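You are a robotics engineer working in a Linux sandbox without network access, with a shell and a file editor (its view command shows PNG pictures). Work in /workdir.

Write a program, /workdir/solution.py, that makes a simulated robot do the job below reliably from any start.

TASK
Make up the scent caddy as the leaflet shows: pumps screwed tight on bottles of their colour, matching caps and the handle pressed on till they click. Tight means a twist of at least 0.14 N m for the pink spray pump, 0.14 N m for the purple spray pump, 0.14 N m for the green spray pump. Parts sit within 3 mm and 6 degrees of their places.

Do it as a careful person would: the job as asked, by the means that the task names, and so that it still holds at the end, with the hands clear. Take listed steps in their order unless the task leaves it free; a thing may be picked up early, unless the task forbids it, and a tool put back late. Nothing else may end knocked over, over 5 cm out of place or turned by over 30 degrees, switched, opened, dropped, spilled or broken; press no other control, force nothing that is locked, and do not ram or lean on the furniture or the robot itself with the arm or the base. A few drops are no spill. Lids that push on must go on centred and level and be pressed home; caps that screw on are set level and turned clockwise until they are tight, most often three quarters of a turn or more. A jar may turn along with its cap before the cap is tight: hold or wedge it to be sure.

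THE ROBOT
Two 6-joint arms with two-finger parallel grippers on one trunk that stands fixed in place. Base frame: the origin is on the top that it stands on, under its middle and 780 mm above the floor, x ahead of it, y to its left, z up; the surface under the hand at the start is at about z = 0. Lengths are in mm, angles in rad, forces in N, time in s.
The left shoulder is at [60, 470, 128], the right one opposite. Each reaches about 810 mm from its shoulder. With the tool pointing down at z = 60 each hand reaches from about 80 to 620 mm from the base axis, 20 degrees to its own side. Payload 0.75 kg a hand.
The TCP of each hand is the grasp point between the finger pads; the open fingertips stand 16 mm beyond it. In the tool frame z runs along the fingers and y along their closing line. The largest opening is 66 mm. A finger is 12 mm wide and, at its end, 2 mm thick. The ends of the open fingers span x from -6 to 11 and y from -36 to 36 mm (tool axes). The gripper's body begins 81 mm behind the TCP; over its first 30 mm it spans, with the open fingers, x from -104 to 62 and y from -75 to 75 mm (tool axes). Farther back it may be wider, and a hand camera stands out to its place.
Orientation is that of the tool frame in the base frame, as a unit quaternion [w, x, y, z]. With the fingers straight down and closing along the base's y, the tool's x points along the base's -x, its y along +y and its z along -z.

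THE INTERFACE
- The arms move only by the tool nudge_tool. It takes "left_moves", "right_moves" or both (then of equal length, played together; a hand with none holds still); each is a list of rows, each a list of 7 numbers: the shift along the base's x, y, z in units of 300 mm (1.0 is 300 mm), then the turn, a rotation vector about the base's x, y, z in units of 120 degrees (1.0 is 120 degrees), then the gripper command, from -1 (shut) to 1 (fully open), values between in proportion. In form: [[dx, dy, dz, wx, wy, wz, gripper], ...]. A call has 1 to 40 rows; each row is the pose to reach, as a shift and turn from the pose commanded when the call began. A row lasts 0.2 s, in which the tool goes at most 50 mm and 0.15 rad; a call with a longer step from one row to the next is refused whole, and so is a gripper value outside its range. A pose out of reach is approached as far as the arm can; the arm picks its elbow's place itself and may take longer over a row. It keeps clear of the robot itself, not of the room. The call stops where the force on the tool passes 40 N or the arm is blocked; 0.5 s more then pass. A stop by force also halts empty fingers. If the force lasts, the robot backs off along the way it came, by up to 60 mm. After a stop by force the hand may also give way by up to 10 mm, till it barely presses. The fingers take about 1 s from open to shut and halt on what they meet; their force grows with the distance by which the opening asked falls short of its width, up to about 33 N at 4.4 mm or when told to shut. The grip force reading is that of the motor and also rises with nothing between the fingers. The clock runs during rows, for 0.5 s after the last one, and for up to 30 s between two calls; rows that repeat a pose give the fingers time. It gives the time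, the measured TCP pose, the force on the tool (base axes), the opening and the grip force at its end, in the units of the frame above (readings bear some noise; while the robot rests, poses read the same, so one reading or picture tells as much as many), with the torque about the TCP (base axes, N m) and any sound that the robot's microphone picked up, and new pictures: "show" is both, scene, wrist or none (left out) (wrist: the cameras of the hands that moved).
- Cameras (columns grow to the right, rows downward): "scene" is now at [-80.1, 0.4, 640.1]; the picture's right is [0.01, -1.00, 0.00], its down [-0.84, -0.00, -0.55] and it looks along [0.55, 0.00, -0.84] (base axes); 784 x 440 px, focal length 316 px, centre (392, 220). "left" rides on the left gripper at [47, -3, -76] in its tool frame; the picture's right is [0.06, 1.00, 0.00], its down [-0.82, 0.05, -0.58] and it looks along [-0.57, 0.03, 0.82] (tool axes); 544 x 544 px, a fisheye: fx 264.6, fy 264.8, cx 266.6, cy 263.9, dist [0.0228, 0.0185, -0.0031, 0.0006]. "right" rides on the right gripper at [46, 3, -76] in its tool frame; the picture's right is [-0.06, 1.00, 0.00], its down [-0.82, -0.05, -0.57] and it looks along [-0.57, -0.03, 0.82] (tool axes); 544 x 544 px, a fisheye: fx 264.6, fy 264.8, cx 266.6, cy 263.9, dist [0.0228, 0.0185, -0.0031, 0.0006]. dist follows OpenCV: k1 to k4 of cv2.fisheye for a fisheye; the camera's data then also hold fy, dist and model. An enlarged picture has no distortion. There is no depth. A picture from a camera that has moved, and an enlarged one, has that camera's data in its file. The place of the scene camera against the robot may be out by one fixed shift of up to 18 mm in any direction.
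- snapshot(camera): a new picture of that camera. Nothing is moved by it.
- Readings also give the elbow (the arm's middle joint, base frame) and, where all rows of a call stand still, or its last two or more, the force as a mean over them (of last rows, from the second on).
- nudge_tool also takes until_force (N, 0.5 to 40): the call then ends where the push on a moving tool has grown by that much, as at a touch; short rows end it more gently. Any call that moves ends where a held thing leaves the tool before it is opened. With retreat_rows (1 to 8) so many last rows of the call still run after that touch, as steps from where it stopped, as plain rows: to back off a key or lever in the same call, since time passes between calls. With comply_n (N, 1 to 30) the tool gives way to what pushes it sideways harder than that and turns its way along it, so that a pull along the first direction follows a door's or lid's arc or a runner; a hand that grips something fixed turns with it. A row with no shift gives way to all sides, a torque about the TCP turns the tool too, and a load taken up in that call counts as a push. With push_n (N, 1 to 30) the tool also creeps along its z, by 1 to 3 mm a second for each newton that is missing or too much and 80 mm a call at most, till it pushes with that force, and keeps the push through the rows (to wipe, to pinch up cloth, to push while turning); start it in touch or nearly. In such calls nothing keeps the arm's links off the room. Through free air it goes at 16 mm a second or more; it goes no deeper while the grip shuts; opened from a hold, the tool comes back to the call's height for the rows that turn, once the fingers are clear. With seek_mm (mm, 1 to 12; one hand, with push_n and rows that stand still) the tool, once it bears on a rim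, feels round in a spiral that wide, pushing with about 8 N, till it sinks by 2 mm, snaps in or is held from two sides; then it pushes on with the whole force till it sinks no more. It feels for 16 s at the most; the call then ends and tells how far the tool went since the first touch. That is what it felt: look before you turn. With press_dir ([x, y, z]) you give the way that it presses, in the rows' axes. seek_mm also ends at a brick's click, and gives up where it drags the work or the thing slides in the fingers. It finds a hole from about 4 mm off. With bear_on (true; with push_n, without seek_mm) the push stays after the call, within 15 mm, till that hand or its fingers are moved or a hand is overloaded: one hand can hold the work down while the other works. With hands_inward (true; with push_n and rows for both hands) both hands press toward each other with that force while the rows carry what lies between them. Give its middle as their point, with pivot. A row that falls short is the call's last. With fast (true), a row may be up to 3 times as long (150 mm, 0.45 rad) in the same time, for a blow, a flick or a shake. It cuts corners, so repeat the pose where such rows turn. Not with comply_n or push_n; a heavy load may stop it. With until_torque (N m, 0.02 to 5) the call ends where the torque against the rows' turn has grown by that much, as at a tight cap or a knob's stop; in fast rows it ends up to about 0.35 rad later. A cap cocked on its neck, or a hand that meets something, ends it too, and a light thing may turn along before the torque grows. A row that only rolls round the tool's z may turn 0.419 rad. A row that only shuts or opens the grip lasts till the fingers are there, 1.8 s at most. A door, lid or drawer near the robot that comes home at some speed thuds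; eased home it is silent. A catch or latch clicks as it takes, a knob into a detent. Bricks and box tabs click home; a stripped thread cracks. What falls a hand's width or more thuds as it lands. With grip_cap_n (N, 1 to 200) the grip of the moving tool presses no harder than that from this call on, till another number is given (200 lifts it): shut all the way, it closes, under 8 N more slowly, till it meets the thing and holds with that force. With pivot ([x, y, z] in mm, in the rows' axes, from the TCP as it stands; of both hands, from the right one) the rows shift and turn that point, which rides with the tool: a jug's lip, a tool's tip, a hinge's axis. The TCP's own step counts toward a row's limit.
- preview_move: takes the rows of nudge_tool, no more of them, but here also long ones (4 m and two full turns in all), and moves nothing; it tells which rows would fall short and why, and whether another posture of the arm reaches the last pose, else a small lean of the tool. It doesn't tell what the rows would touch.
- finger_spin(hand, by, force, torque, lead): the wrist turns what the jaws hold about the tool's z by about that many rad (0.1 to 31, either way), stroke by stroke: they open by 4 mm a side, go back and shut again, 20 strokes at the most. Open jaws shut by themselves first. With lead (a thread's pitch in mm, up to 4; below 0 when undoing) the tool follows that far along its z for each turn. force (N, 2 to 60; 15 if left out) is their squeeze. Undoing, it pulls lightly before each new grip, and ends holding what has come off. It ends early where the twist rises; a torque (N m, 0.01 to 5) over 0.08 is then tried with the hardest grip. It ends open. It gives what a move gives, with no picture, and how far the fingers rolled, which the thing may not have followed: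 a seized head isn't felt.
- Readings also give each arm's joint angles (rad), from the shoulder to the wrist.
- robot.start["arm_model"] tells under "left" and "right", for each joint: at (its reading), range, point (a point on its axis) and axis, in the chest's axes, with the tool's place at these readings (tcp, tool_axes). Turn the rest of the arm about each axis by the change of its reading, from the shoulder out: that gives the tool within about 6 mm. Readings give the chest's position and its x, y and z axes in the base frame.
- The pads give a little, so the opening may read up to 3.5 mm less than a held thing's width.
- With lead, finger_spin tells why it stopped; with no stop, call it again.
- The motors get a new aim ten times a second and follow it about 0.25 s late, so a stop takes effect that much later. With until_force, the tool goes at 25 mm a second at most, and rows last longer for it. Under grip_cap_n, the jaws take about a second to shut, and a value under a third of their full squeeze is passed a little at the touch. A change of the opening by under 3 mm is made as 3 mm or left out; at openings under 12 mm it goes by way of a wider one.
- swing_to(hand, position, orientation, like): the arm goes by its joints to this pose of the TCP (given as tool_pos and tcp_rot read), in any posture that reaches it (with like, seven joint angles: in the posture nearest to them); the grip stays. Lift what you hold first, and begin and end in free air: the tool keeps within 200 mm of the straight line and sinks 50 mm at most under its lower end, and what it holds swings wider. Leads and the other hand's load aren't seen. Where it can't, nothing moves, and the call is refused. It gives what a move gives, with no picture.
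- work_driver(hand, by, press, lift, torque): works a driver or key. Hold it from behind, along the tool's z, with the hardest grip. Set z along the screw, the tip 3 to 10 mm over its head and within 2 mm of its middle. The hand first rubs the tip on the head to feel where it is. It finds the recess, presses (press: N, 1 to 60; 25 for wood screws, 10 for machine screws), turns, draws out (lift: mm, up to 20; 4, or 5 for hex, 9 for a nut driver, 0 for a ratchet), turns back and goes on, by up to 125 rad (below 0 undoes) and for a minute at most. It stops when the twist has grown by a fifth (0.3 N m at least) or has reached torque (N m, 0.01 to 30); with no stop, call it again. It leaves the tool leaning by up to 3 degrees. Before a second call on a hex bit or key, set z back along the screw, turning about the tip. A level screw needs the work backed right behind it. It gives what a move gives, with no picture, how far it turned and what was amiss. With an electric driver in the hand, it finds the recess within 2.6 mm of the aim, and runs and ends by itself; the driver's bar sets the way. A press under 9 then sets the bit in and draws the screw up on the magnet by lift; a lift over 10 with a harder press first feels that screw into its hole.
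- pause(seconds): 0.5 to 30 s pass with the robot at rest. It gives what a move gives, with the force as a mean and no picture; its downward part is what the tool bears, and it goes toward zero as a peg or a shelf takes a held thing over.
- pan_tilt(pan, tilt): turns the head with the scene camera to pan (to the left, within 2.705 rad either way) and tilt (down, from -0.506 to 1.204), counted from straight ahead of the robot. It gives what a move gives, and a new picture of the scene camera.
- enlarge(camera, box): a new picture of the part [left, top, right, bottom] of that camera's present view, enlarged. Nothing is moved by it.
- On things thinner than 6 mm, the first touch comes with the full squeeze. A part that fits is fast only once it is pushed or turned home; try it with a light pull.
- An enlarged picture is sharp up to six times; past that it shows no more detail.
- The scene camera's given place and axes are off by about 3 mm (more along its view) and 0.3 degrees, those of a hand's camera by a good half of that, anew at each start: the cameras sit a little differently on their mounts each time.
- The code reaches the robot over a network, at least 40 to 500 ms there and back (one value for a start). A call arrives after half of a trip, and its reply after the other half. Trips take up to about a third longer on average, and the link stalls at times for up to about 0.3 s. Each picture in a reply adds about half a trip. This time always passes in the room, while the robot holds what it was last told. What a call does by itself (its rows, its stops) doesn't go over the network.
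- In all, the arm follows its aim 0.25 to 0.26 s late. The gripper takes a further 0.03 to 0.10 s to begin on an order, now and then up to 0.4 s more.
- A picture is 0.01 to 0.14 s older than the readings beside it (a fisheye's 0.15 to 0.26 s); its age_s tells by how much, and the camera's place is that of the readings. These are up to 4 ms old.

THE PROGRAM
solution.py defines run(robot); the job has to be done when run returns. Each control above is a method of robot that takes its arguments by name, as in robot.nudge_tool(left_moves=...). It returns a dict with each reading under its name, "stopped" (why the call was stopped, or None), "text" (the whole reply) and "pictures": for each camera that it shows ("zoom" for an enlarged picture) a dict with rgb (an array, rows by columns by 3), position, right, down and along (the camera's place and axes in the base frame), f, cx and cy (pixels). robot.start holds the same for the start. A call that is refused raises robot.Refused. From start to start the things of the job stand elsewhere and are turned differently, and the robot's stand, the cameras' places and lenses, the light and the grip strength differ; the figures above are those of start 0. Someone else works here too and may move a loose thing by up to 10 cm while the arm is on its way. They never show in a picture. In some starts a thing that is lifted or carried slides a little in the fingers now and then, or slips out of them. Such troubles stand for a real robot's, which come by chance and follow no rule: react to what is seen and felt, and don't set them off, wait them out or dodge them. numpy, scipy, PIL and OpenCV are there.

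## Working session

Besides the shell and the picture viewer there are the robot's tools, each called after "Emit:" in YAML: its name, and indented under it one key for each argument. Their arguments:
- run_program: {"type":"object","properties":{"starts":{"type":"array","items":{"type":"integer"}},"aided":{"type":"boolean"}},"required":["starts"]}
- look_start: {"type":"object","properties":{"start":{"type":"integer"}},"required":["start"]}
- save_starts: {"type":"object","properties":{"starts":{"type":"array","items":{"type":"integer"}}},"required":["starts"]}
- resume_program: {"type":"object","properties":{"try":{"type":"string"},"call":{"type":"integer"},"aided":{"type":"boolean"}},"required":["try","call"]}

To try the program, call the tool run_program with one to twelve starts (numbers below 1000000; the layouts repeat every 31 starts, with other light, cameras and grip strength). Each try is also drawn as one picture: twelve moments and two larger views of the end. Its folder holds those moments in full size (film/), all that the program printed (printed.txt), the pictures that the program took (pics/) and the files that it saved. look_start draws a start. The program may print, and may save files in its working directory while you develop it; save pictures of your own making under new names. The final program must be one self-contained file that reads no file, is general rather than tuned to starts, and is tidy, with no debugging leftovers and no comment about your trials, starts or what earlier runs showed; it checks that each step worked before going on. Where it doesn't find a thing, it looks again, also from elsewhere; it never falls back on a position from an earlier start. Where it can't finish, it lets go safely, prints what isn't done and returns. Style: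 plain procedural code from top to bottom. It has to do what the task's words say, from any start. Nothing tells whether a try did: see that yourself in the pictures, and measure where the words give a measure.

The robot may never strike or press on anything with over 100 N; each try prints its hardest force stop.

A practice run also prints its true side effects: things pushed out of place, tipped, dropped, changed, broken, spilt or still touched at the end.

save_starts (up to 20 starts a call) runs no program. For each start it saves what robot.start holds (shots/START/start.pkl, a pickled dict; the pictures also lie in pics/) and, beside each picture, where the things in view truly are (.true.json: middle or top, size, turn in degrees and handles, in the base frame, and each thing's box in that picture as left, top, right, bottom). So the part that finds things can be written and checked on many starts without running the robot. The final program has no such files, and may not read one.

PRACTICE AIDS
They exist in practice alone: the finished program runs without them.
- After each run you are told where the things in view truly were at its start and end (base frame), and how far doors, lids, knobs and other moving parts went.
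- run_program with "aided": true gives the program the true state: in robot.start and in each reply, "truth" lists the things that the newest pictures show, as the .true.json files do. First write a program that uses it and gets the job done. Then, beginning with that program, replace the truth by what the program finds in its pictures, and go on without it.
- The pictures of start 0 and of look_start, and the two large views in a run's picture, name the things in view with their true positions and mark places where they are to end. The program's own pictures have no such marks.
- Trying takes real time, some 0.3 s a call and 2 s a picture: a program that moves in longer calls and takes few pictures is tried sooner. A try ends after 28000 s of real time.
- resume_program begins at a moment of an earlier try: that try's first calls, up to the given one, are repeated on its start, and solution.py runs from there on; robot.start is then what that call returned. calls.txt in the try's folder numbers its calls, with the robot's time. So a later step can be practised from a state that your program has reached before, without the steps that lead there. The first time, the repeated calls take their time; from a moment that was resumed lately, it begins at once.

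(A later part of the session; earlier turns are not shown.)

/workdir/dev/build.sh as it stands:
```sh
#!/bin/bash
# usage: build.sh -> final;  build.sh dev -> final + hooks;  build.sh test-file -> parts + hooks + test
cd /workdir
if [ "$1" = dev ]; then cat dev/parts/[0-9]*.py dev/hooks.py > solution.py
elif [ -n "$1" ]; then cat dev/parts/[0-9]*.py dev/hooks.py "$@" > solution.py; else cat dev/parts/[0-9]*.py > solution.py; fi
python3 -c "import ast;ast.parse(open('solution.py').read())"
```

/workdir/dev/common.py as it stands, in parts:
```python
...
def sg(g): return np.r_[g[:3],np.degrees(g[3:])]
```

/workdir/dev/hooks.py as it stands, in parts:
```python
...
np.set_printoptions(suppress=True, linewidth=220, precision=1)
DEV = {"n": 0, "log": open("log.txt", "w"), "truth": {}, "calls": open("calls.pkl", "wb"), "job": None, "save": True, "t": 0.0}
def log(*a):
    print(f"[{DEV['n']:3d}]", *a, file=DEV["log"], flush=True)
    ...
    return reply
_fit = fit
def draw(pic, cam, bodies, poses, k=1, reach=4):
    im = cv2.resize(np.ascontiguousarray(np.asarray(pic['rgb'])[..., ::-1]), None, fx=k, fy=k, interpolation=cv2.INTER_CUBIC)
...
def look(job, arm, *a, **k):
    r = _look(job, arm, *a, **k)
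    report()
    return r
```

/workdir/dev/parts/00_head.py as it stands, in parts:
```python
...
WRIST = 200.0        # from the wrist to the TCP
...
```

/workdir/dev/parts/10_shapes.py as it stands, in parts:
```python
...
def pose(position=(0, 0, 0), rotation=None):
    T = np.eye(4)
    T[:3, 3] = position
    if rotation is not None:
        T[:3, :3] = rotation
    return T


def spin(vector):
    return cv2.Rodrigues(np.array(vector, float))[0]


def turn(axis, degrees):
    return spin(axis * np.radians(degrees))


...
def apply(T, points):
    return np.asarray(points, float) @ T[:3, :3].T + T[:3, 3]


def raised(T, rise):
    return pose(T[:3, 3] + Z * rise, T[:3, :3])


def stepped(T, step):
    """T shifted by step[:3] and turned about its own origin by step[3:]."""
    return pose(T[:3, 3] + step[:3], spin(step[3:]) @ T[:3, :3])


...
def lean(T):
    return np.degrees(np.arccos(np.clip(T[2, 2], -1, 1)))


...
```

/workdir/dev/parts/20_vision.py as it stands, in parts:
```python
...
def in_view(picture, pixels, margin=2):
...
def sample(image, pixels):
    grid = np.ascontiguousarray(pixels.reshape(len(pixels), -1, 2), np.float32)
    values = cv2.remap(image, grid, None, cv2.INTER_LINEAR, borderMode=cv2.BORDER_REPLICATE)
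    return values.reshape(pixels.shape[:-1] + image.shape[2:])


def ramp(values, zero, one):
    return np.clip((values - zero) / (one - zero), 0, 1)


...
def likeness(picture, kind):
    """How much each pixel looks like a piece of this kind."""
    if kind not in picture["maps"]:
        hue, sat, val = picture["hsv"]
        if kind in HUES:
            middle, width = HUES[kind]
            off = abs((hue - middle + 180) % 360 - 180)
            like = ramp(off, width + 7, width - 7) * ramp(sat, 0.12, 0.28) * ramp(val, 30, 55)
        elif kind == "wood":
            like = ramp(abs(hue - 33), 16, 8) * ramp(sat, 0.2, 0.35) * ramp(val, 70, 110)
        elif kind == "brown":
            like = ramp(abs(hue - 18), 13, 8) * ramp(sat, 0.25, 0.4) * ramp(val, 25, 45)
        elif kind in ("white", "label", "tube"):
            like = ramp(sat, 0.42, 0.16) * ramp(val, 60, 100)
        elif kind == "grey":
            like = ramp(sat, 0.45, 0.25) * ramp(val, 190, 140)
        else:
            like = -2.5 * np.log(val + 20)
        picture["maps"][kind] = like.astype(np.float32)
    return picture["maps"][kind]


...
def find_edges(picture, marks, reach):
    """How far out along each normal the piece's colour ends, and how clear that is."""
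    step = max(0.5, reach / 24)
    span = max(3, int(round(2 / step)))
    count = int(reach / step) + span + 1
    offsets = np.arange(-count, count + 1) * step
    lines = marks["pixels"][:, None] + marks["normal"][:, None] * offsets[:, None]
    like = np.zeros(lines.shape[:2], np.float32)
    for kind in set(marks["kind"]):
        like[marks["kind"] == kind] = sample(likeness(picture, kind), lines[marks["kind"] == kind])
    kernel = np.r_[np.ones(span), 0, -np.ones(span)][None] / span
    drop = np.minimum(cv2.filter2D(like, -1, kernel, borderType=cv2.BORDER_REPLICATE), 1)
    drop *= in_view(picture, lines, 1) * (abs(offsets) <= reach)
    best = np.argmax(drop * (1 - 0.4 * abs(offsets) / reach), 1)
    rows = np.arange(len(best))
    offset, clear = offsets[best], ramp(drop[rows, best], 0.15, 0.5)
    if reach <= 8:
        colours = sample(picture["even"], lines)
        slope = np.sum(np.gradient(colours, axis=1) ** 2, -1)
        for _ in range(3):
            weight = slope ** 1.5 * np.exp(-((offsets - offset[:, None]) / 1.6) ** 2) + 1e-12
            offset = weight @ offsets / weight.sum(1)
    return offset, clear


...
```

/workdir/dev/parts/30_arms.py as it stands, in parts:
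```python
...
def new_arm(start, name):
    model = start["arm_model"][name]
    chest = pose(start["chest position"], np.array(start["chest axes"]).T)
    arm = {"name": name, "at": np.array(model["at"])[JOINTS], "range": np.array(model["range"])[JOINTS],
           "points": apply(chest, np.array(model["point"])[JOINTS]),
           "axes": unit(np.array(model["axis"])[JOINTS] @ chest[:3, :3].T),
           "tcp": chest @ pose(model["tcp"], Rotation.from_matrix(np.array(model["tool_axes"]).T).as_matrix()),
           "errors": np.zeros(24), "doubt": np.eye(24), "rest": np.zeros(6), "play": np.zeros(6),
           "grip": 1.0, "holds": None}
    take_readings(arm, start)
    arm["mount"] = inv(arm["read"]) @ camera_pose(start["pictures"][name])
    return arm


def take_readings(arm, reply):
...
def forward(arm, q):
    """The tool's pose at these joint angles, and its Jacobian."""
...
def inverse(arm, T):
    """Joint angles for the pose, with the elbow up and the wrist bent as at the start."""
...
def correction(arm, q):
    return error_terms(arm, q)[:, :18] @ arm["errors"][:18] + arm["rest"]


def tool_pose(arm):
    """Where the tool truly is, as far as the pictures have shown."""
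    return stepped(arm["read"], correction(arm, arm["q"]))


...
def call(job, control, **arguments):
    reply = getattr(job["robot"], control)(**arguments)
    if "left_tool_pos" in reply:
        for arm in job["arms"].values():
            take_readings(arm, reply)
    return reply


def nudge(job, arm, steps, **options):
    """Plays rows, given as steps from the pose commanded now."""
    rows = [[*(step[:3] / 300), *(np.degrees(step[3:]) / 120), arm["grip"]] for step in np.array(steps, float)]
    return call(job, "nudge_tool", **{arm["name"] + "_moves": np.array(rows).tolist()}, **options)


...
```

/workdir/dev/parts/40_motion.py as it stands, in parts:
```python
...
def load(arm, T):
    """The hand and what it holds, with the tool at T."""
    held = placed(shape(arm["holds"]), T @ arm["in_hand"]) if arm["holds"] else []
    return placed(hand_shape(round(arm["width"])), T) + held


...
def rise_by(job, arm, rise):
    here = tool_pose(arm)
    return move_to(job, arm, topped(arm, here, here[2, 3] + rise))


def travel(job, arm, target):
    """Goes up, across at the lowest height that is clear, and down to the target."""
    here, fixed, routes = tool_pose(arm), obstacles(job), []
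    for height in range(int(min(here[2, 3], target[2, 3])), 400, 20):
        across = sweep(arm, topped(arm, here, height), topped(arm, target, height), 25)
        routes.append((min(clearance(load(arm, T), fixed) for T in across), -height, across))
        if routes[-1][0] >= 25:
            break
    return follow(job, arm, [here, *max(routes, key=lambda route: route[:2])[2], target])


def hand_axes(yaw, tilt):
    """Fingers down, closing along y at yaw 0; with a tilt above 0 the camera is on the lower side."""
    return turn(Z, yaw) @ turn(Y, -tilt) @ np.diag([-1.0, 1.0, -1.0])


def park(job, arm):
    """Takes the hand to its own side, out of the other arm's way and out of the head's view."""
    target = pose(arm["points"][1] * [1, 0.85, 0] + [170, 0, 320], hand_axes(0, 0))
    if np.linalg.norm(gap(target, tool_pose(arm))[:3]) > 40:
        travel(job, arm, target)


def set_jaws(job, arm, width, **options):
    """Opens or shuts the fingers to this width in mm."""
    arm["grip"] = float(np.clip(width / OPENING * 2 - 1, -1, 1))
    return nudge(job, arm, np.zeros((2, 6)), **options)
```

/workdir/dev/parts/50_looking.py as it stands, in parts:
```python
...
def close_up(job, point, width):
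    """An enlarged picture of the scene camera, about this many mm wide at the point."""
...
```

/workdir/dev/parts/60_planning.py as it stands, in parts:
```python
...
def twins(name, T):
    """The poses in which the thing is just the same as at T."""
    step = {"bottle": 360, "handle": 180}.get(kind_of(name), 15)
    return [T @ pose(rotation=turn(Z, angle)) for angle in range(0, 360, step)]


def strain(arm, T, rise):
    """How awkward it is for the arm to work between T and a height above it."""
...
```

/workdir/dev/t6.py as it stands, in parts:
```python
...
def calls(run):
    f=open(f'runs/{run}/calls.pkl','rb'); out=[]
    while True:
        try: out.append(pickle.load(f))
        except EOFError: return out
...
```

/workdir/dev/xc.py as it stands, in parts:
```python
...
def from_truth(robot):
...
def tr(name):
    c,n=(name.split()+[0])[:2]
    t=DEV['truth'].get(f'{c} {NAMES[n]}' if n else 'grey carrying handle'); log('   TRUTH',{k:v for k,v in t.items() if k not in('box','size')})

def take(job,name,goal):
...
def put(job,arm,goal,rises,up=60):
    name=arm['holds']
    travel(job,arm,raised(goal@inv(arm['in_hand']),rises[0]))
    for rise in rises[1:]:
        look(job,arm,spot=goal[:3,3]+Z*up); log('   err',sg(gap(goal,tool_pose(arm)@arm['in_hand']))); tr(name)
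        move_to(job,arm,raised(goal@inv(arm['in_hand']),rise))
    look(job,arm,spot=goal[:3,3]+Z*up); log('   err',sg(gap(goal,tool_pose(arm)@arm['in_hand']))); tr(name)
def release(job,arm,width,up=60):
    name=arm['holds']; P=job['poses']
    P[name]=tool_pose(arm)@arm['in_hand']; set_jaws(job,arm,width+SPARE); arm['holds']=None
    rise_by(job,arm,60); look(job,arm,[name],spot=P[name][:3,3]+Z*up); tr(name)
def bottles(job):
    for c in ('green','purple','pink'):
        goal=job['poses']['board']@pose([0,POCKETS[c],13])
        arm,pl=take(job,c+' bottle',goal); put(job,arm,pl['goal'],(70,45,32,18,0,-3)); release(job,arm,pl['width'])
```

```bash
cd /workdir && cat runs/013_start0/log.txt | cut -c1-200 | sed 's/  */ /g'
```

```text
['stopped', 'text', 'time', 'left_tool_pos', 'left_tcp_rot', 'left_force', 'left_moment', 'left_width', 'left_gripper_force', 'left_joint angles', 'left_elbow', 'right_tool_pos', 'right_tcp_rot', 'rig
t=474 a=-2.64 q6=-2.690 M=0.088 [330.3 -81.6 117.5] [-2.7 -3.9 -0.1] 41.8 0.1 None [] ([333.0, -82.0, 89.0], -116.0)
t=477 a=0.00 q6=-2.698 M=0.073 [330. -82. 117.8] [-5. -7. 0.3] 25.3 32.7 None [] ([333.0, -81.0, 89.0], -117.0)
t=479 a=0.20 q6=-2.501 M=-0.084 [330. -81.3 117.7] [-3.8 -5.6 0.7] 25.3 32.6 None [] ([333.0, -81.0, 89.0], -128.0)
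t=480 a=0.20 q6=-2.299 M=-0.112 [329.8 -80.1 117.8] [-4.9 -6.7 -0.4] 25.3 33.1 None [] ([333.0, -81.0, 89.0], -139.0)
t=482 a=0.20 q6=-2.100 M=-0.092 [329.9 -79.1 118.2] [-2.5 -3.8 -0.6] 25.3 33.0 None [] ([333.0, -81.0, 90.0], -151.0)
t=484 a=0.20 q6=-1.890 M=-0.071 [330.2 -78.8 118.6] [-2.1 -2.7 1.2] 25.3 32.9 None [] ([333.0, -81.0, 90.0], -163.0)
t=486 a=0.20 q6=-1.689 M=-0.082 [331.1 -78.9 118.7] [1. 2. 0.9] 25.3 32.5 None [] ([334.0, -82.0, 90.0], -175.0)
t=488 a=0.20 q6=-1.485 M=-0.069 [331.5 -78.9 118.7] [ 0.1 -0.9 0.1] 25.1 33.4 None [] ([334.0, -83.0, 90.0], 174.0)
t=489 a=0.20 q6=-1.288 M=-0.091 [331.4 -79. 118.7] [-2.5 -3.6 0.6] 25.1 33.0 None [] ([333.0, -83.0, 90.0], 162.0)
t=491 a=0.20 q6=-1.089 M=-0.107 [331.6 -79.1 118.5] [0.7 0.5 1.3] 25.1 33.2 None [] ([333.0, -84.0, 90.0], 150.0)
t=493 a=0.20 q6=-0.888 M=-0.101 [331.5 -80. 118.4] [-0.8 -1.5 0.8] 25.0 33.1 None [] ([332.0, -85.0, 90.0], 138.0)
t=495 a=0.20 q6=-0.684 M=-0.092 [331.5 -79.8 117.5] [-0.8 -2.5 -0.1] 25.0 33.3 None [] ([332.0, -85.0, 89.0], 127.0)
t=497 a=0.20 q6=-0.482 M=-0.095 [331. -79.9 117.2] [-0.7 -0.8 1.2] 25.0 32.8 None [] ([331.0, -85.0, 89.0], 115.0)
t=498 a=0.20 q6=-0.279 M=-0.096 [330.4 -80.1 117. ] [-3.9 -6.2 0. ] 25.0 33.0 None [] ([330.0, -85.0, 89.0], 103.0)
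t=500 a=0.20 q6=-0.077 M=-0.123 [330.5 -79.2 117. ] [1.5 2.3 1.4] 25.0 33.5 None [] ([329.0, -84.0, 89.0], 92.0)
t=502 a=0.20 q6=0.124 M=-0.078 [330. -79.4 117. ] [-4.7 -6.7 0.1] 24.8 32.7 None [] ([328.0, -84.0, 89.0], 80.0)
t=504 a=0.20 q6=0.321 M=-0.085 [330.4 -78.8 117. ] [0. 2.7 2.4] 24.8 33.3 None [] ([328.0, -83.0, 89.0], 68.0)
t=506 a=0.20 q6=0.524 M=-0.137 [330. -78.9 117. ] [-1.2 -0.5 0.8] 24.6 33.2 None [] ([328.0, -83.0, 89.0], 56.0)
t=507 a=0.20 q6=0.731 M=-0.124 [330.9 -78.8 117. ] [-3.2 -5.5 -0.5] 24.3 33.0 None [] ([328.0, -82.0, 89.0], 42.0)
t=509 a=0.20 q6=0.934 M=-0.064 [330.5 -78.5 116.9] [0.3 0.8 3.1] 24.3 33.2 None [] ([328.0, -81.0, 89.0], 30.0)
t=511 a=0.20 q6=1.133 M=-0.067 [330.5 -78.4 117. ] [-0.2 0. 1.2] 24.3 33.1 None [] ([328.0, -80.0, 89.0], 19.0)
t=513 a=0.20 q6=1.333 M=-0.086 [330.5 -78.3 117.1] [-3.8 -4.9 -0.5] 24.3 33.0 None [] ([328.0, -80.0, 89.0], 7.0)
t=515 a=0.20 q6=1.532 M=-0.065 [330.6 -78.4 117.1] [-2.1 -3.2 0.2] 24.3 33.4 None [] ([328.0, -79.0, 89.0], -4.0)
t=516 a=0.20 q6=1.735 M=-0.060 [330.5 -78.6 117.2] [-1.8 -1.6 0.3] 24.3 33.0 None [] ([329.0, -79.0, 89.0], -16.0)
t=518 a=0.20 q6=1.939 M=-0.057 [330.3 -78.7 117.1] [-1.5 -2. 0.4] 24.3 33.0 None [] ([329.0, -79.0, 89.0], -28.0)
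t=520 a=0.20 q6=2.135 M=-0.088 [330. -78.8 117. ] [0.2 2.6 0.9] 24.3 33.6 None [] ([329.0, -79.0, 89.0], -39.0)
t=522 a=0.20 q6=2.340 M=-0.106 [329.7 -78.9 116.9] [-2.4 -4.6 -0.2] 24.3 32.9 None [] ([330.0, -78.0, 88.0], -51.0)
t=524 a=0.20 q6=2.538 M=-0.041 [329.7 -78.7 116.7] [-4.1 -3.5 -0.2] 24.3 32.8 None [] ([330.0, -78.0, 88.0], -63.0)
t=525 a=0.20 q6=2.738 M=-0.086 [329. -78.4 116.7] [-3.8 -5.8 -0.1] 24.2 33.0 None [] ([330.0, -78.0, 88.0], -75.0)
t=529 a=0.00 q6=2.738 M=-0.084 [329.5 -78.7 116.7] [1. 1.1 1. ] 43.2 0.1 None [] ([333.0, -83.0, 86.0], -73.0)
t=536 a=-5.44 q6=-2.683 M=0.115 [333.8 -80.1 111.2] [3.9 5.2 2.1] 43.2 0.0 None [] ([331.0, -83.0, 87.0], -73.0)
t=539 a=0.00 q6=-2.684 M=0.042 [332.2 -79.8 110.3] [5.3 7. 1.3] 24.3 32.7 None [] ([332.0, -82.0, 87.0], -75.0)
t=540 a=0.20 q6=-2.489 M=-0.088 [331.4 -79.9 110.3] [ 1.2 2. -0.3] 24.3 33.0 None [] ([331.0, -82.0, 87.0], -86.0)
t=542 a=0.20 q6=-2.285 M=-0.081 [330.2 -79.4 111. ] [-2.3 -4.7 -0.6] 24.3 32.9 None [] ([330.0, -82.0, 88.0], -98.0)
t=544 a=0.20 q6=-2.089 M=-0.170 [329.2 -78.8 111.5] [-1.7 -2.1 0.6] 24.3 32.9 None [] ([329.0, -81.0, 88.0], -109.0)
t=546 a=0.02 q6=-2.073 M=-0.249 [329.1 -78.8 111.5] [-1.9 -1.8 -0.7] 24.3 33.2 None [] ([329.0, -81.0, 88.0], -110.0)
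t=547 a=0.02 q6=-2.053 M=-0.276 [329.1 -78.7 111.5] [-1.1 -0.7 0.4] 24.3 32.7 None [] ([329.0, -81.0, 88.0], -111.0)
t=549 a=0.02 q6=-2.033 M=-0.238 [329. -78.7 111.5] [-2.6 -2.5 0.8] 24.3 32.7 None [] ([329.0, -81.0, 88.0], -112.0)
t=550 a=0.02 q6=-2.012 M=-0.282 [329. -78.7 111.5] [-1.4 -1.2 -0.6] 24.3 32.3 None [] ([329.0, -81.0, 88.0], -113.0)
t=552 a=0.02 q6=-1.984 M=-0.194 [328.7 -78.5 111.5] [0.2 1.9 0.3] 24.3 32.7 None [] ([329.0, -81.0, 88.0], -115.0)
t=554 a=0.02 q6=-1.967 M=-0.115 [328.8 -78.2 112.9] [-4.4 -5.3 -3.8] 24.3 32.4 None [] ([329.0, -81.0, 89.0], -116.0)
t=555 a=0.02 q6=-1.951 M=-0.179 [328.8 -78.2 112.9] [-0.2 -0.7 -1.8] 24.3 32.8 None [] ([329.0, -81.0, 89.0], -117.0)
t=557 a=0.02 q6=-1.929 M=-0.151 [328.8 -78.2 112.9] [-3.2 -3.1 -1.5] 24.3 33.3 None [] ([329.0, -81.0, 89.0], -118.0)
t=558 a=0.02 q6=-1.909 M=-0.193 [328.7 -78.1 112.9] [-2.2 -1.9 -0.6] 24.3 32.7 None [] ([329.0, -81.0, 89.0], -119.0)
t=560 a=0.02 q6=-1.881 M=-0.038 [329.1 -78.1 112.9] [0.4 1.1 1.3] 24.3 33.4 None [] ([329.0, -81.0, 89.0], -121.0)
t=562 a=0.02 q6=-1.864 M=-0.079 [329.1 -78.1 112.9] [-1.7 -0.4 -0.8] 24.3 32.7 None [] ([329.0, -81.0, 89.0], -122.0)
t=563 a=0.02 q6=-1.840 M=-0.084 [329.1 -78.1 112.5] [3.1 6.2 2.3] 24.3 33.2 None [] ([329.0, -81.0, 89.0], -124.0)
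t=565 a=0.02 q6=-1.822 M=-0.118 [329.1 -78.1 112.5] [-1.2 -0.4 -0.6] 24.3 32.7 None [] ([329.0, -81.0, 89.0], -125.0)
t=566 a=0.02 q6=-1.803 M=-0.126 [329.1 -78.1 112.5] [-1.2 -0.3 -1.1] 24.3 33.2 None [] ([329.0, -81.0, 89.0], -126.0)
t=568 a=0.02 q6=-1.785 M=-0.123 [329.1 -78.1 112.8] [-3.2 -4.6 -3.5] 24.3 33.2 None [] ([329.0, -81.0, 89.0], -127.0)
t=570 a=0.02 q6=-1.766 M=-0.112 [329. -78.1 112.8] [-3.3 -5. -2.8] 24.3 33.0 None [] ([329.0, -81.0, 89.0], -128.0)
t=571 a=0.02 q6=-1.744 M=-0.081 [329. -78.1 112.8] [ 0.9 3.8 -0.4] 24.3 32.4 None [] ([329.0, -81.0, 89.0], -129.0)
t=573 a=0.02 q6=-1.726 M=-0.073 [329. -78.1 112.8] [-1. 0.1 -0.9] 24.3 33.0 None [] ([329.0, -81.0, 89.0], -130.0)
t=574 a=0.02 q6=-1.702 M=-0.119 [329. -78.1 112.8] [0.8 2.7 0.2] 24.3 32.7 None [] ([329.0, -81.0, 89.0], -132.0)
t=576 a=0.02 q6=-1.686 M=-0.097 [329. -78.1 112.8] [ 0.4 1.7 -0.4] 24.3 32.7 None [] ([329.0, -81.0, 89.0], -133.0)
t=577 a=0.02 q6=-1.660 M=-0.086 [329.1 -78. 112.8] [-0.6 -0.9 -0.6] 24.3 33.0 None [] ([329.0, -81.0, 89.0], -134.0)
t=579 a=0.02 q6=-1.644 M=-0.117 [329.1 -78.1 112.9] [-3. -3.2 -3.3] 24.2 33.2 None [] ([329.0, -81.0, 89.0], -135.0)
t=581 a=0.02 q6=-1.620 M=-0.103 [329.1 -78.1 112.9] [-2. -2.4 -2.2] 24.2 33.1 None [] ([329.0, -81.0, 89.0], -137.0)
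t=582 a=0.02 q6=-1.604 M=-0.073 [329.1 -78.1 112.9] [-0.9 -0.1 -1.1] 24.2 33.2 None [] ([329.0, -81.0, 89.0], -138.0)
t=584 a=0.02 q6=-1.581 M=-0.115 [329. -78. 112.9] [-1.1 0.1 0. ] 24.2 32.9 None [] ([329.0, -81.0, 89.0], -139.0)
t=586 a=0.02 q6=-1.562 M=-0.120 [329.2 -78.1 113.8] [-2.2 -2.6 0.2] 24.2 32.8 None [] ([329.0, -81.0, 90.0], -140.0)
t=587 a=0.02 q6=-1.543 M=-0.101 [329.1 -78.1 113.8] [-3.2 -3.1 -1.5] 24.2 32.5 None [] ([329.0, -80.0, 90.0], -141.0)
t=589 a=0.02 q6=-1.518 M=-0.070 [329.2 -78.1 113.8] [-0.3 3. 2.3] 24.3 33.0 None [] ([329.0, -80.0, 90.0], -143.0)
t=590 a=0.02 q6=-1.501 M=-0.122 [329.1 -78. 113.8] [0.5 0.4 0.5] 24.3 32.5 None [] ([329.0, -80.0, 90.0], -144.0)
t=592 a=0.02 q6=-1.482 M=-0.111 [329.1 -78.1 113.8] [-0.4 1. 1.6] 24.3 32.9 None [] ([329.0, -80.0, 90.0], -145.0)
t=594 a=0.02 q6=-1.464 M=-0.170 [329. -78. 113.8] [-1.3 0.2 0.2] 24.3 33.3 None [] ([329.0, -80.0, 90.0], -146.0)
t=595 a=0.02 q6=-1.433 M=-0.095 [328.7 -77.9 112.8] [2.2 6. 2.4] 24.3 33.7 None [] ([329.0, -80.0, 89.0], -147.0)
t=597 a=0.02 q6=-1.417 M=-0.134 [328.7 -77.9 112.8] [0.9 2.5 0.8] 24.3 33.6 None [] ([329.0, -80.0, 89.0], -148.0)
t=598 a=0.02 q6=-1.401 M=-0.180 [328.7 -77.9 112.8] [ 0.9 3. -0.9] 24.2 32.7 None [] ([329.0, -80.0, 89.0], -149.0)
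t=600 a=0.02 q6=-1.382 M=-0.188 [328.6 -77.8 112.8] [ 1.9 2.6 -0.3] 24.2 33.2 None [] ([329.0, -80.0, 89.0], -150.0)
t=602 a=0.02 q6=-1.358 M=-0.160 [328.4 -77.8 113. ] [-4. -5.9 -4. ] 24.2 33.2 None [] ([329.0, -80.0, 90.0], -152.0)
t=603 a=0.02 q6=-1.344 M=-0.201 [328.4 -77.7 113.1] [ 2.2 2.9 -0.1] 24.2 32.9 None [] ([329.0, -80.0, 90.0], -153.0)
t=605 a=0.02 q6=-1.325 M=-0.152 [328.3 -77.7 113.1] [-3.3 -4.4 -3. ] 24.2 32.5 None [] ([329.0, -80.0, 90.0], -154.0)
t=606 a=0.02 q6=-1.293 M=-0.144 [328.2 -77.5 113.1] [ 0.9 1.5 -0.5] 24.2 33.1 None [] ([329.0, -80.0, 90.0], -155.0)
t=608 a=0.02 q6=-1.283 M=-0.131 [328.2 -77.7 113.1] [-0.6 0.8 -0.2] 24.2 32.4 None [] ([329.0, -80.0, 90.0], -156.0)
time: 608.0
left_tool_pos: [227.1, 395.0, 328.8]
left_tcp_rot: [-0.012, 0.042, 0.999, 0.006]
left_force: [-0.2, -1.0, 0.0]
left_mean force: [-0.42, -0.91, -0.03]
left_moment: [0.02, -0.03, 0.08]
left_width: 45.1
left_gripper_force: 0.2
left_joint angles: [0.424, -0.499, 0.0, 1.7, 0.0, 1.969, 0.339]
left_elbow: [-22.9, 507.0, 420.2]
right_tool_pos: [328.2, -77.7, 113.1]
right_tcp_rot: [0.045, 0.915, -0.398, 0.054]
right_force: [-0.6, 0.8, -0.2]
right_mean force: [-0.55, 0.6, -0.5]
right_moment: [0.04, 0.12, 0.12]
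right_width: 24.2
right_gripper_force: 32.4
right_joint angles: [1.021, 0.492, 0.0, 1.257, -0.12, 1.468, -1.283]
right_elbow: [161.1, -304.1, 363.8]
right joints allow a turn about the tool's z of: [4.189, -1.745]
chest position: [-0.3, 0.0, 127.8]
chest axes: [[1.0, 0.0, 0.0], [0.0, 1.0, 0.0], [0.0, 0.0, 1.0]]
head pan, tilt: [-0.002, 0.949]
t=611 a=0.00 q6=-1.276 M=-0.046 [329.9 -78.5 113.2] [-0.2 1.7 0.8] 43.2 0.1 None [] ([333.0, -84.0, 86.0], -155.0)
```

```bash
cd /workdir && cat > dev/t7.py <<'EOF'
exec(open('/workdir/dev/t6.py').read().split("if __name__")[0])
st=pickle.load(open('shots/0/start.pkl','rb'))
C=calls('012_start0')
for side,lo,hi in(('left',0,160),('right',0,120)):
    arm=new_arm(st,side); D=[]; cum=np.zeros(3); R=np.eye(3); T0=pose(arm['read'][:3,3],hand_axes(0,0))
    for i,(c,a,r) in enumerate(C[lo:hi]):
        if c=='nudge_tool' and side+'_moves' in a:
            row=np.array(a[side+'_moves'][-1]); cum=cum+row[:3]*300; R=spin(np.radians(row[3:6]*120))@R
            take_readings(arm,r); J=forward(arm,arm['q'])[1]
            D.append((i+1,cum,R,arm['q'].copy(),arm['read'].copy(),None,J,abs(row[:6]).max()>0))
    def lags(x):
        T=stepped(T0,x); return np.array([np.linalg.solve(d[6],gap(pose(T[:3,3]+d[1],d[2]@T[:3,:3]),d[4])) for d in D])
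    x=least_squares(lambda x:(lags(x)*[1,.1,.1,.3,.1,1]).ravel(),np.zeros(6),x_scale=[1,1,1,.01,.01,.01]).x
    print(side,sg(x))
    L=lags(np.r_[x[:3],0,0,0])
    for d,l in list(zip(D,L))[::2]: print(d[0],int(d[7]),'lag',(l*1000).round(),'q',d[3],'tilt',round(180-lean(d[4])))
for s in range(6):
    st=pickle.load(open(f'shots/{s}/start.pkl','rb')); print(st['left_tool_pos'],st['left_tcp_rot'],st['right_tool_pos'],st['right_tcp_rot'])
EOF
python3 dev/t7.py; cat runs/013_start0/calls.txt | tail -3; ls runs/013_start0
```

```text
left [ 0.26  1.47 10.41  0.12 -0.11 -0.29]
2 1 lag [-4. -6. -7.  2. -5. -2.] q [ 0.37 -0.53  1.73  0.01  1.93  0.3 ] tilt 1
9 1 lag [-4. -1.  0. 13. -2. -3.] q [ 0.23 -0.24  2.26  0.64  1.09 -1.7 ] tilt 33
13 1 lag [ 7.  4. -3.  8. -7.  1.] q [ 0.26 -0.16  2.37  0.72  0.93 -1.83] tilt 33
17 0 lag [ 1. -2. -8.  0. -1. 13.] q [ 0.25 -0.11  2.41  0.77  0.86 -1.9 ] tilt 33
20 1 lag [  0. -24. -21.   1.  10.   7.] q [ 1.02  0.69  1.    0.32  1.02 -0.69] tilt 30
26 1 lag [ -5. -34. -13.   2.   0.   6.] q [ 1.01  0.64  1.13  0.38  0.9  -0.76] tilt 33
32 1 lag [ 5. -2. -9.  0. -2.  5.] q [ 1.02  0.68  1.18  0.4   0.82 -0.8 ] tilt 33
38 0 lag [  4.  -1. -20.  -6.  11.  12.] q [ 1.02  0.68  1.2   0.39  0.79 -0.78] tilt 33
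42 0 lag [  2. -42. -17.   5.   3.   3.] q [ 1.02  0.65  1.09  0.33  0.95 -0.7 ] tilt 31
45 1 lag [ -4.   1. -11.  -3.   1.  10.] q [ 0.8   0.05  1.94  0.31  0.92 -1.01] tilt 21
49 1 lag [ 5. -2. -7.  1. -2.  7.] q [ 0.8   0.12  2.    0.34  0.79 -1.05] tilt 20
52 1 lag [ -0. -27. -19.   6.  -1.   0.] q [ 0.8   0.06  1.94  0.29  0.92 -0.99] tilt 19
57 1 lag [  4. -23.   2.   0.  -5.   4.] q [ 1.    0.55  1.19  0.2   1.11 -0.7 ] tilt 20
63 1 lag [-6. -7. -3.  0. -5.  3.] q [ 0.99  0.57  1.24  0.22  1.04 -0.72] tilt 20
69 1 lag [-4.  6.  6. -3. -4. -5.] q [ 0.99  0.57  1.29  0.23  0.98 -0.73] tilt 21
73 1 lag [ -2. -33. -30.  -1.   7.   6.] q [ 0.99  0.54  1.2   0.2   1.13 -0.69] tilt 19
77 1 lag [ -9.  -0. -12.  -1.   2.  -4.] q [ 0.79 -0.01  1.84  0.01  1.29 -0.86] tilt 1
81 1 lag [ 3. -2. -4. -5. -1. 12.] q [ 0.79  0.06  1.97 -0.    1.11 -0.85] tilt 0
85 0 lag [ 2. -3. -7. -1.  2.  7.] q [ 0.79  0.09  2.    0.    1.05 -0.85] tilt 0
88 1 lag [  3. -25.  -8.   1.   3.  10.] q [ 0.99  0.58  1.    0.01  1.55 -0.64] tilt 1
94 1 lag [  2.  -9. -10.   2.   6.  -1.] q [ 0.99  0.57  1.13  0.02  1.44 -0.64] tilt 1
100 1 lag [ 2. -0. -9.  1.  4. 10.] q [ 1.    0.59  1.21  0.    1.34 -0.64] tilt 0
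106 0 lag [ -5.  -3. -13.   2.   6.   6.] q [ 1.    0.59  1.23  0.01  1.32 -0.62] tilt 1
110 1 lag [-7. -8. -7. -0.  4. 12.] q [ 0.45 -0.5   1.67 -0.05  1.96  0.36] tilt 3
right [-2.21 -1.61  9.53 -0.27 -0.18  0.2 ]
4 1 lag [ -8. -15.  -1.  -5.   5.  -1.] q [ 0.39 -0.53  1.73 -0.01  1.93  0.4 ] tilt 1
112 1 lag [-7. -8. -6.  2.  2.  7.] q [ 0.1  -0.14  2.06  0.6   1.1  -1.44] tilt 32
116 1 lag [  3. -16.   4.   3.  -2.   3.] q [ 0.12 -0.07  2.15  0.65  0.97 -1.55] tilt 32
120 0 lag [  6. -12.   2.  -2.   3.  11.] q [ 0.12 -0.04  2.18  0.68  0.92 -1.6 ] tilt 32
[282.3, 60.6, 279.1] [-0.006, 0.003, 1.0, 0.011] [308.9, -171.6, 287.5] [-0.006, -0.003, 1.0, -0.007]
[348.0, 54.7, 230.7] [-0.007, 0.004, 1.0, 0.01] [349.2, -228.7, 232.7] [-0.008, -0.003, 1.0, -0.007]
[335.6, 109.0, 230.8] [-0.007, 0.003, 1.0, 0.009] [289.7, -203.0, 303.0] [-0.007, -0.002, 1.0, -0.008]
[281.7, 62.5, 272.8] [-0.006, 0.003, 1.0, 0.01] [349.1, -228.3, 232.6] [-0.008, -0.002, 1.0, -0.007]
[279.7, 73.7, 268.7] [-0.005, 0.004, 1.0, 0.01] [351.4, -225.6, 232.4] [-0.008, -0.002, 1.0, -0.007]
[335.9, 106.6, 231.6] [-0.007, 0.003, 1.0, 0.009] [298.7, -189.7, 285.9] [-0.006, -0.003, 1.0, -0.007]
387 606.4 s nudge_tool
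388 608.0 s nudge_tool
389 611.0 s nudge_tool
calls.txt
film
film.png
log.txt
pics
printed.txt
solution.py
```

```bash
cd /workdir
python3 - <<'EOF'
p='dev/parts/30_arms.py'; s=open(p).read()
a=s.index('def nudge')
s=s[:a]+'''def trailing(arm, q):
    """How far the command has to lie above each joint's angle for its weight, and the play round that."""
    reach = np.linalg.norm((apply(forward(arm, q)[0], -WRIST * Z) - arm["points"][1])[:2])
    return np.array([0, -37e-6 * reach, -0.013, 0, 0, 0]), np.array([5, 0.036 * reach, 8, 4, 5, 5]) * 1e-3


def settle_command(arm, margin):
    """Keeps the pose that is taken as commanded within what the readings allow."""
    sag, play = trailing(arm, arm["q"])
    lag = np.clip(inverse(arm, arm["sent"]) - arm["q"] - sag, -margin * play, margin * play)
    arm["sent"] = forward(arm, arm["q"] + sag + lag)[0]


def nudge(job, arm, commands, **options):
    """Sends the tool through these poses, a row each."""
    rows = [np.r_[step[:3] / 300, np.degrees(step[3:]) / 120, arm["grip"]].tolist()
            for step in (gap(T, arm["sent"]) for T in commands)]
    reply = call(job, "nudge_tool", **{arm["name"] + "_moves": rows}, **options)
    arm["sent"] = commands[-1]
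    if "now the measured one" in reply["text"]:
        arm["sent"] = arm["read"]
    elif reply["stopped"] or "push_n" in options:
        settle_command(arm, 0)
    return reply


def follow(job, arm, path, pace=28.0, **options):
    """Plays a path of true tool poses that begins where the tool is.

    The rows ease in and out, and each joint's command leads by its sag and its friction.
    """
    steps = np.array([gap(b, a) for a, b in zip(path, path[1:])])
    lengths = np.maximum(np.linalg.norm(steps[:, :3], axis=1) / pace, np.linalg.norm(steps[:, 3:], axis=1) / 0.1)
    ends = np.r_[0, np.cumsum(lengths + 1e-6)]
    count = int(ends[-1]) + 3
    speeds = np.minimum(np.minimum(np.arange(count) + 1, count - np.arange(count)), 3.0)
    joints = []
    for mark in np.r_[1e-9, np.cumsum(speeds) / speeds.sum() * ends[-1]]:
        i = min(np.searchsorted(ends, mark), len(steps)) - 1
        T = stepped(path[i], steps[i] * (mark - ends[i]) / (ends[i + 1] - ends[i]))
        joints.append(inverse(arm, stepped(T, -correction(arm, inverse(arm, T)))))
    lag, commands = inverse(arm, arm["sent"]) - joints[0], []
    sag, play = trailing(arm, joints[0])
    lead = np.clip(lag - sag, -play, play)
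    excess = lag - sag - lead
    for last, q in zip(joints, joints[1:] + joints[-1:]):
        sag, play = trailing(arm, q)
        lead = np.clip(lead + np.clip(3 * (q - last), -0.015, 0.015), -play, play)
        commands.append(forward(arm, q + sag + lead + excess)[0])
    return all(not nudge(job, arm, commands[first:first + 28], **options)["stopped"]
               for first in range(0, len(commands), 28))


def move_to(job, arm, target, pace=10.0, **options):
    return follow(job, arm, [tool_pose(arm), target], pace, **options)
'''
s=s.replace('''"rest": np.zeros(6), "play": np.zeros(6),
           "grip": 1.0, "holds": None}
    take_readings(arm, start)
''','''"rest": np.zeros(6), "grip": 1.0, "holds": None}
    take_readings(arm, start)
    arm["sent"] = forward(arm, arm["q"] + trailing(arm, arm["q"])[0])[0]
''')
open(p,'w').write(s)
p='dev/parts/40_motion.py'; s=open(p).read()
s=s.replace('''    return follow(job, arm, [here, *max(routes, key=lambda route: route[:2])[2], target])
''','''    settle_command(arm, 1.5)
    return follow(job, arm, [here, *max(routes, key=lambda route: route[:2])[2], target])
''')
s=s.replace('''    return nudge(job, arm, np.zeros((2, 6)), **options)''','''    for _ in range(4):
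        before = arm["width"]
        nudge(job, arm, [arm["sent"]] * 4, **options)
        if abs(arm["width"] - width) < 2 or abs(arm["width"] - before) < 0.5:
            break''')
open(p,'w').write(s)
p='dev/parts/00_head.py'; s=open(p).read()
s=''.join(l for l in s.splitlines(True) if not l.startswith('PLAY'))
open(p,'w').write(s)
p='dev/hooks.py'; s=open(p).read()
s=s.replace('''_fit = fit
''','''_nudge = nudge
def nudge(job, arm, commands, **options):
    reply = _nudge(job, arm, commands, **options)
    pickle.dump(("lag", arm["name"], inverse(arm, arm["sent"]), arm["q"], [inverse(arm, T) for T in commands[-6:]], arm["holds"]), DEV["lags"]); DEV["lags"].flush()
    return reply
_fit = fit
''')
s=s.replace('''"truth": {},''','''"truth": {}, "lags": open("lags.pkl", "wb"),''')
open(p,'w').write(s)
EOF
python3 -c "
exec(open('/workdir/dev/common.py').read())
for s in range(4):
  st=pickle.load(open(f'shots/{s}/start.pkl','rb'))
  for h in('left','right'):
    a=new_arm(st,h); print(sg(gap(a['sent'],pose(a['read'][:3,3],hand_axes(0,0)))))
"
python3 -c "
import cv2,numpy as np
r='runs/012_start0/'
a=[cv2.imread(r+f'fit_{n:03d}.jpg') for n in (119,262,277)]
cv2.imwrite('/tmp/v.png',np.vstack([np.hstack([a[0],a[1],np.zeros((544,240,3),np.uint8)]),a[2]]))"
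```

```text
[-1.01  1.69 11.41 -0.24 -0.18 -0.37]
[-1.21 -0.33  9.18  0.43 -0.26  0.38]
[-0.14  0.93 13.3  -0.42 -0.2  -0.47]
[ 0.6   0.64  8.96  0.21 -0.3   0.34]
[ 0.31  0.16 12.05 -0.35 -0.31 -0.24]
[-0.58 -0.32  8.15  0.28 -0.14  0.27]
[-0.43  0.81 11.08 -0.25 -0.06 -0.35]
[ 1.08  0.37  9.45  0.24 -0.34  0.23]
```

View /tmp/v.png

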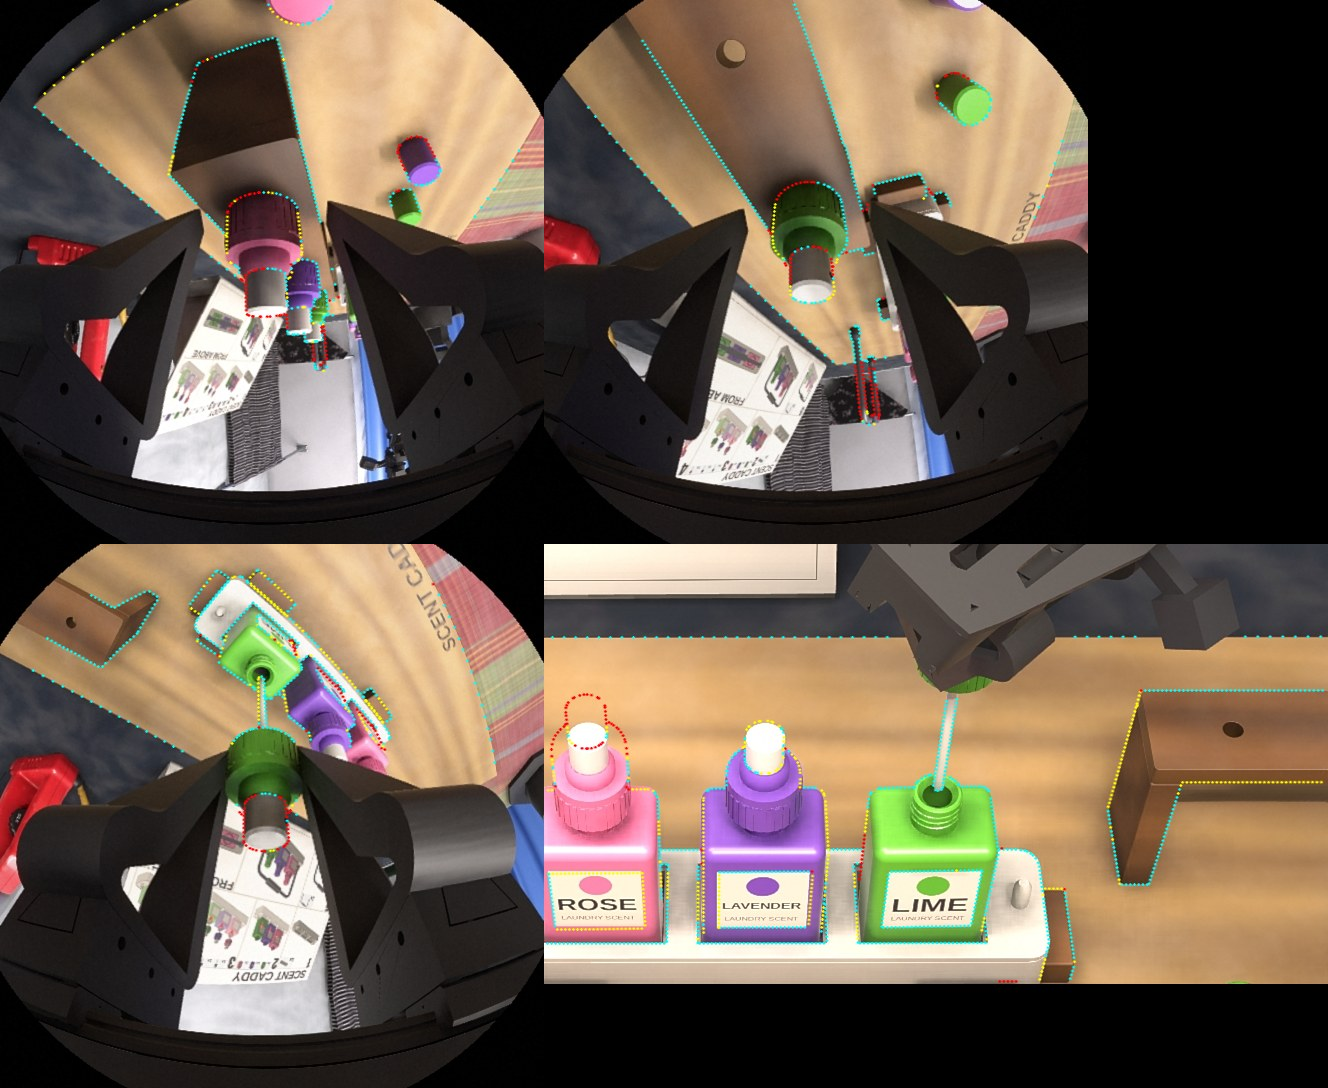

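```bash
cd /workdir && python3 - <<'EOF'
p='dev/parts/20_vision.py'; s=open(p).read()
s=s.replace("ramp(sat, 0.12, 0.28) * ramp(val, 30, 55)","ramp(sat * val / (val + 10), 0.12, 0.26) * ramp(val, 12, 28)")
s=s.replace('''    drop *= in_view(picture, lines, 1) * (abs(offsets) <= reach)
''','''    colours = sample(picture["even"], lines)
    if reach <= 6:
        contrast = np.linalg.norm(cv2.filter2D(np.log(colours + 20), -1, kernel, borderType=cv2.BORDER_REPLICATE), axis=2)
        drop = np.maximum(drop, np.minimum(contrast, 0.35) * (drop > -0.2))
    drop *= in_view(picture, lines, 1) * (abs(offsets) <= reach)
''')
s=s.replace('''    if reach <= 8:
        colours = sample(picture["even"], lines)
''','''    if reach <= 6:
''')
open(p,'w').write(s)
EOF
cat >> dev/xc.py <<'EOF'
def over(job,name):
    P=job['poses']; T=P[name]; P[name]=pose(T[:3,3])
    best=min(((strain(a,t@pose([0,0,12],hand_axes(0,0))@pose([0,0,-8]),45),a['name'],t.tolist()) for a in job['arms'].values() for t in twins(name,P[name])))
    arm=job['arms'][best[1]]; H=np.array(best[2])@pose([0,0,12],hand_axes(0,0))@pose([0,0,-8]); G=inv(P[name])@H
    log('SCREW',best[:2])
    for a in job['arms'].values():
        if a is not arm: park(job,a)
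    set_jaws(job,arm,42)
    travel(job,arm,raised(H,50))
    for rise in (30,18,8,0):
        look(job,arm,[name],spot=T[:3,3]); log('   err',sg(gap(P[name]@G,tool_pose(arm))))
        move_to(job,arm,raised(P[name]@G,rise))
    look(job,arm,[name],spot=T[:3,3]); log('   err',sg(gap(P[name]@G,tool_pose(arm)))); tr(name)
    return arm
def roll(job,arm,a,n,dz=0,**k):
    S=arm['sent']; r=nudge(job,arm,[S@pose([0,0,dz*t],turn(Z,np.degrees(a*t))) for t in np.r_[np.linspace(0,1,n+1)[1:],1,1]],**k)
    log(f"   ROLL {a:.2f} q6={arm['q'][5]:.3f} lag6={inverse(arm,arm['sent'])[5]-arm['q'][5]:.3f} M={arm['moment']@arm['read'][:3,2]:.3f} tilt={180-lean(tool_pose(arm)):.1f}")
    return r
EOF
cat > dev/x3.py <<'EOF'
def run(robot):
    job=from_truth(robot); P=job['poses']
    DEV['save']=False; bottles(job); DEV['save']=True
    for c in ('pink','purple','green'):
        name=c+' pump'
        arm,pl=take(job,name,P[c+' bottle']@pose([0,0,90]))
        put(job,arm,pl['goal'],(110,92,82,76,65,40,15,5,-2),25); release(job,arm,pl['width'],10)
        arm=over(job,name); T=P[name]
        if c=='pink':
            for i in range(3):
                r=call(job,'finger_spin',hand=arm['name'],by=20,force=15,torque=0.2,lead=3); log(r['text'].split('\n')[-4:]); settle_command(arm,0)
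                call(job,'snapshot',camera='scene'); tr(name)
                if r['stopped']: break
        else:
            sign=1 if arm['name']=='right' else -1
            done=False
            for stroke in range(3):
                roll(job,arm,-2.7-sign*arm['q'][5],15); set_jaws(job,arm,0)
                if c=='purple':
                    r=roll(job,arm,5.4,36,2.6,until_torque=0.17); call(job,'snapshot',camera='scene'); tr(name); tr('purple bottle')
                    done=bool(r['stopped'])
                    if done:
                        for i in range(3): roll(job,arm,0,2)
                else:
                    while sign*arm['q'][5]<2.6 and not done:
                        roll(job,arm,0.3 if stroke==0 else 0.1,3,0.14 if stroke==0 else 0.05); done=abs(arm['moment']@arm['read'][:3,2])>0.16
                    if done:
                        for i in range(25):
                            roll(job,arm,0.02,1)
                            if i%4==0: call(job,'snapshot',camera='scene'); tr(name)
                            if abs(arm['moment']@arm['read'][:3,2])>0.9: break
                set_jaws(job,arm,42)
                if done: break
        set_jaws(job,arm,45); rise_by(job,arm,50); look(job,arm,[name],spot=T[:3,3]); tr(name); close_up(job,T[:3,3],100)
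    for arm in job['arms'].values(): park(job,arm)
    print('\n'*3000)
EOF
cat dev/xc.py dev/x3.py > /tmp/x.py; dev/build.sh /tmp/x.py
```

```text
(no output)
```

Emit:
run_program:
  starts: [0]
  aided: true

```text
start 0: the program ran to its end; ended at 773 s after 452 calls; force stops 0; side effects: none; picture: runs/014_start0/film.png
truly, at the start (base frame, mm): pink scent bottle middle [305.0, 225.0, 57.0], turned -90.0 degrees; purple scent bottle middle [305.0, 150.0, 57.0], turned -90.0 degrees; green scent bottle middle [305.0, 300.0, 57.0], turned -90.0 degrees; pink spray pump middle [385.0, -327.0, 71.0], turned -90.0 degrees; purple spray pump middle [385.0, -265.0, 71.0], turned -90.0 degrees; green spray pump middle [385.0, -203.0, 71.0], turned -90.0 degrees; pink dust cap middle [352.0, -383.0, 22.0], turned 173.0 degrees; purple dust cap middle [290.0, -265.0, 22.0], turned -90.0 degrees; green dust cap middle [290.0, -203.0, 22.0], turned -90.0 degrees; grey carrying handle middle [420.0, 225.0, 84.0], turned -90.0 degrees; white bottle holder middle [335.0, -20.0, 31.0], turned -90.0 degrees; scent sprayer board middle [345.0, -20.0, 43.0], turned -90.0 degrees; leaflet middle [630.0, 150.0, 133.0], turned -90.0 degrees; bunch of keys middle [207.0, -444.0, 4.0], turned -90.0 degrees; spray head middle [624.0, -415.0, 111.0], turned 152.0 degrees; heat dial middle [674.0, -214.0, 101.0], turned to 0.0 degrees (shut 0.0, open 270.0)
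truly, at the end (base frame, mm): pink scent bottle middle [335.0, 42.0, 61.0], turned -90.0 degrees; purple scent bottle middle [335.0, -21.0, 61.0], turned -93.0 degrees; green scent bottle middle [335.0, -83.0, 61.0], turned -92.0 degrees; pink spray pump middle [335.0, 42.0, 88.0], turned 117.0 degrees; purple spray pump middle [335.0, -21.0, 81.0], turned 58.0 degrees; green spray pump middle [335.0, -83.0, 84.0], turned -52.0 degrees; pink dust cap middle [351.0, -383.0, 22.0], turned 173.0 degrees; purple dust cap middle [289.0, -265.0, 22.0], turned -90.0 degrees; green dust cap middle [290.0, -203.0, 22.0], turned -90.0 degrees; grey carrying handle middle [420.0, 225.0, 84.0], turned -90.0 degrees; bunch of keys middle [207.0, -444.0, 4.0], turned -90.0 degrees; left brass key middle [200.0, -468.0, 2.0], turned to -60.0 degrees (shut -60.0, open 60.0); right brass key middle [231.0, -481.0, 2.0], turned to -60.0 degrees (shut -60.0, open 60.0); folded blue jersey middle [405.0, -648.0, 93.0], turned -91.0 degrees; folded brown cloth middle [427.0, -675.0, 119.0], its own corners [[293.0, -564.0, 117.0], [295.0, -570.0, 119.0], [299.0, -571.0, 121.0], [306.0, -567.0, 122.0]], 27% lying open; folded teal batik headscarf middle [429.0, -684.0, 126.0], its own corners [[308.0, -580.0, 125.0], [309.0, -586.0, 126.0], [314.0, -586.0, 128.0], [320.0, -583.0, 129.0]], 27% lying open
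truly, parts that move: heat dial turns from 0 (shut) to 270 (open) degrees: 0 at the start, 0 to 0 on the way, 0 at the end; left brass key turns from -60 (shut) to 60 (open) degrees: -60 at the start, -60 to -60 on the way, -60 at the end; right brass key turns from -60 (shut) to 60 (open) degrees: -60 at the start, -60 to -60 on the way, -60 at the end
```

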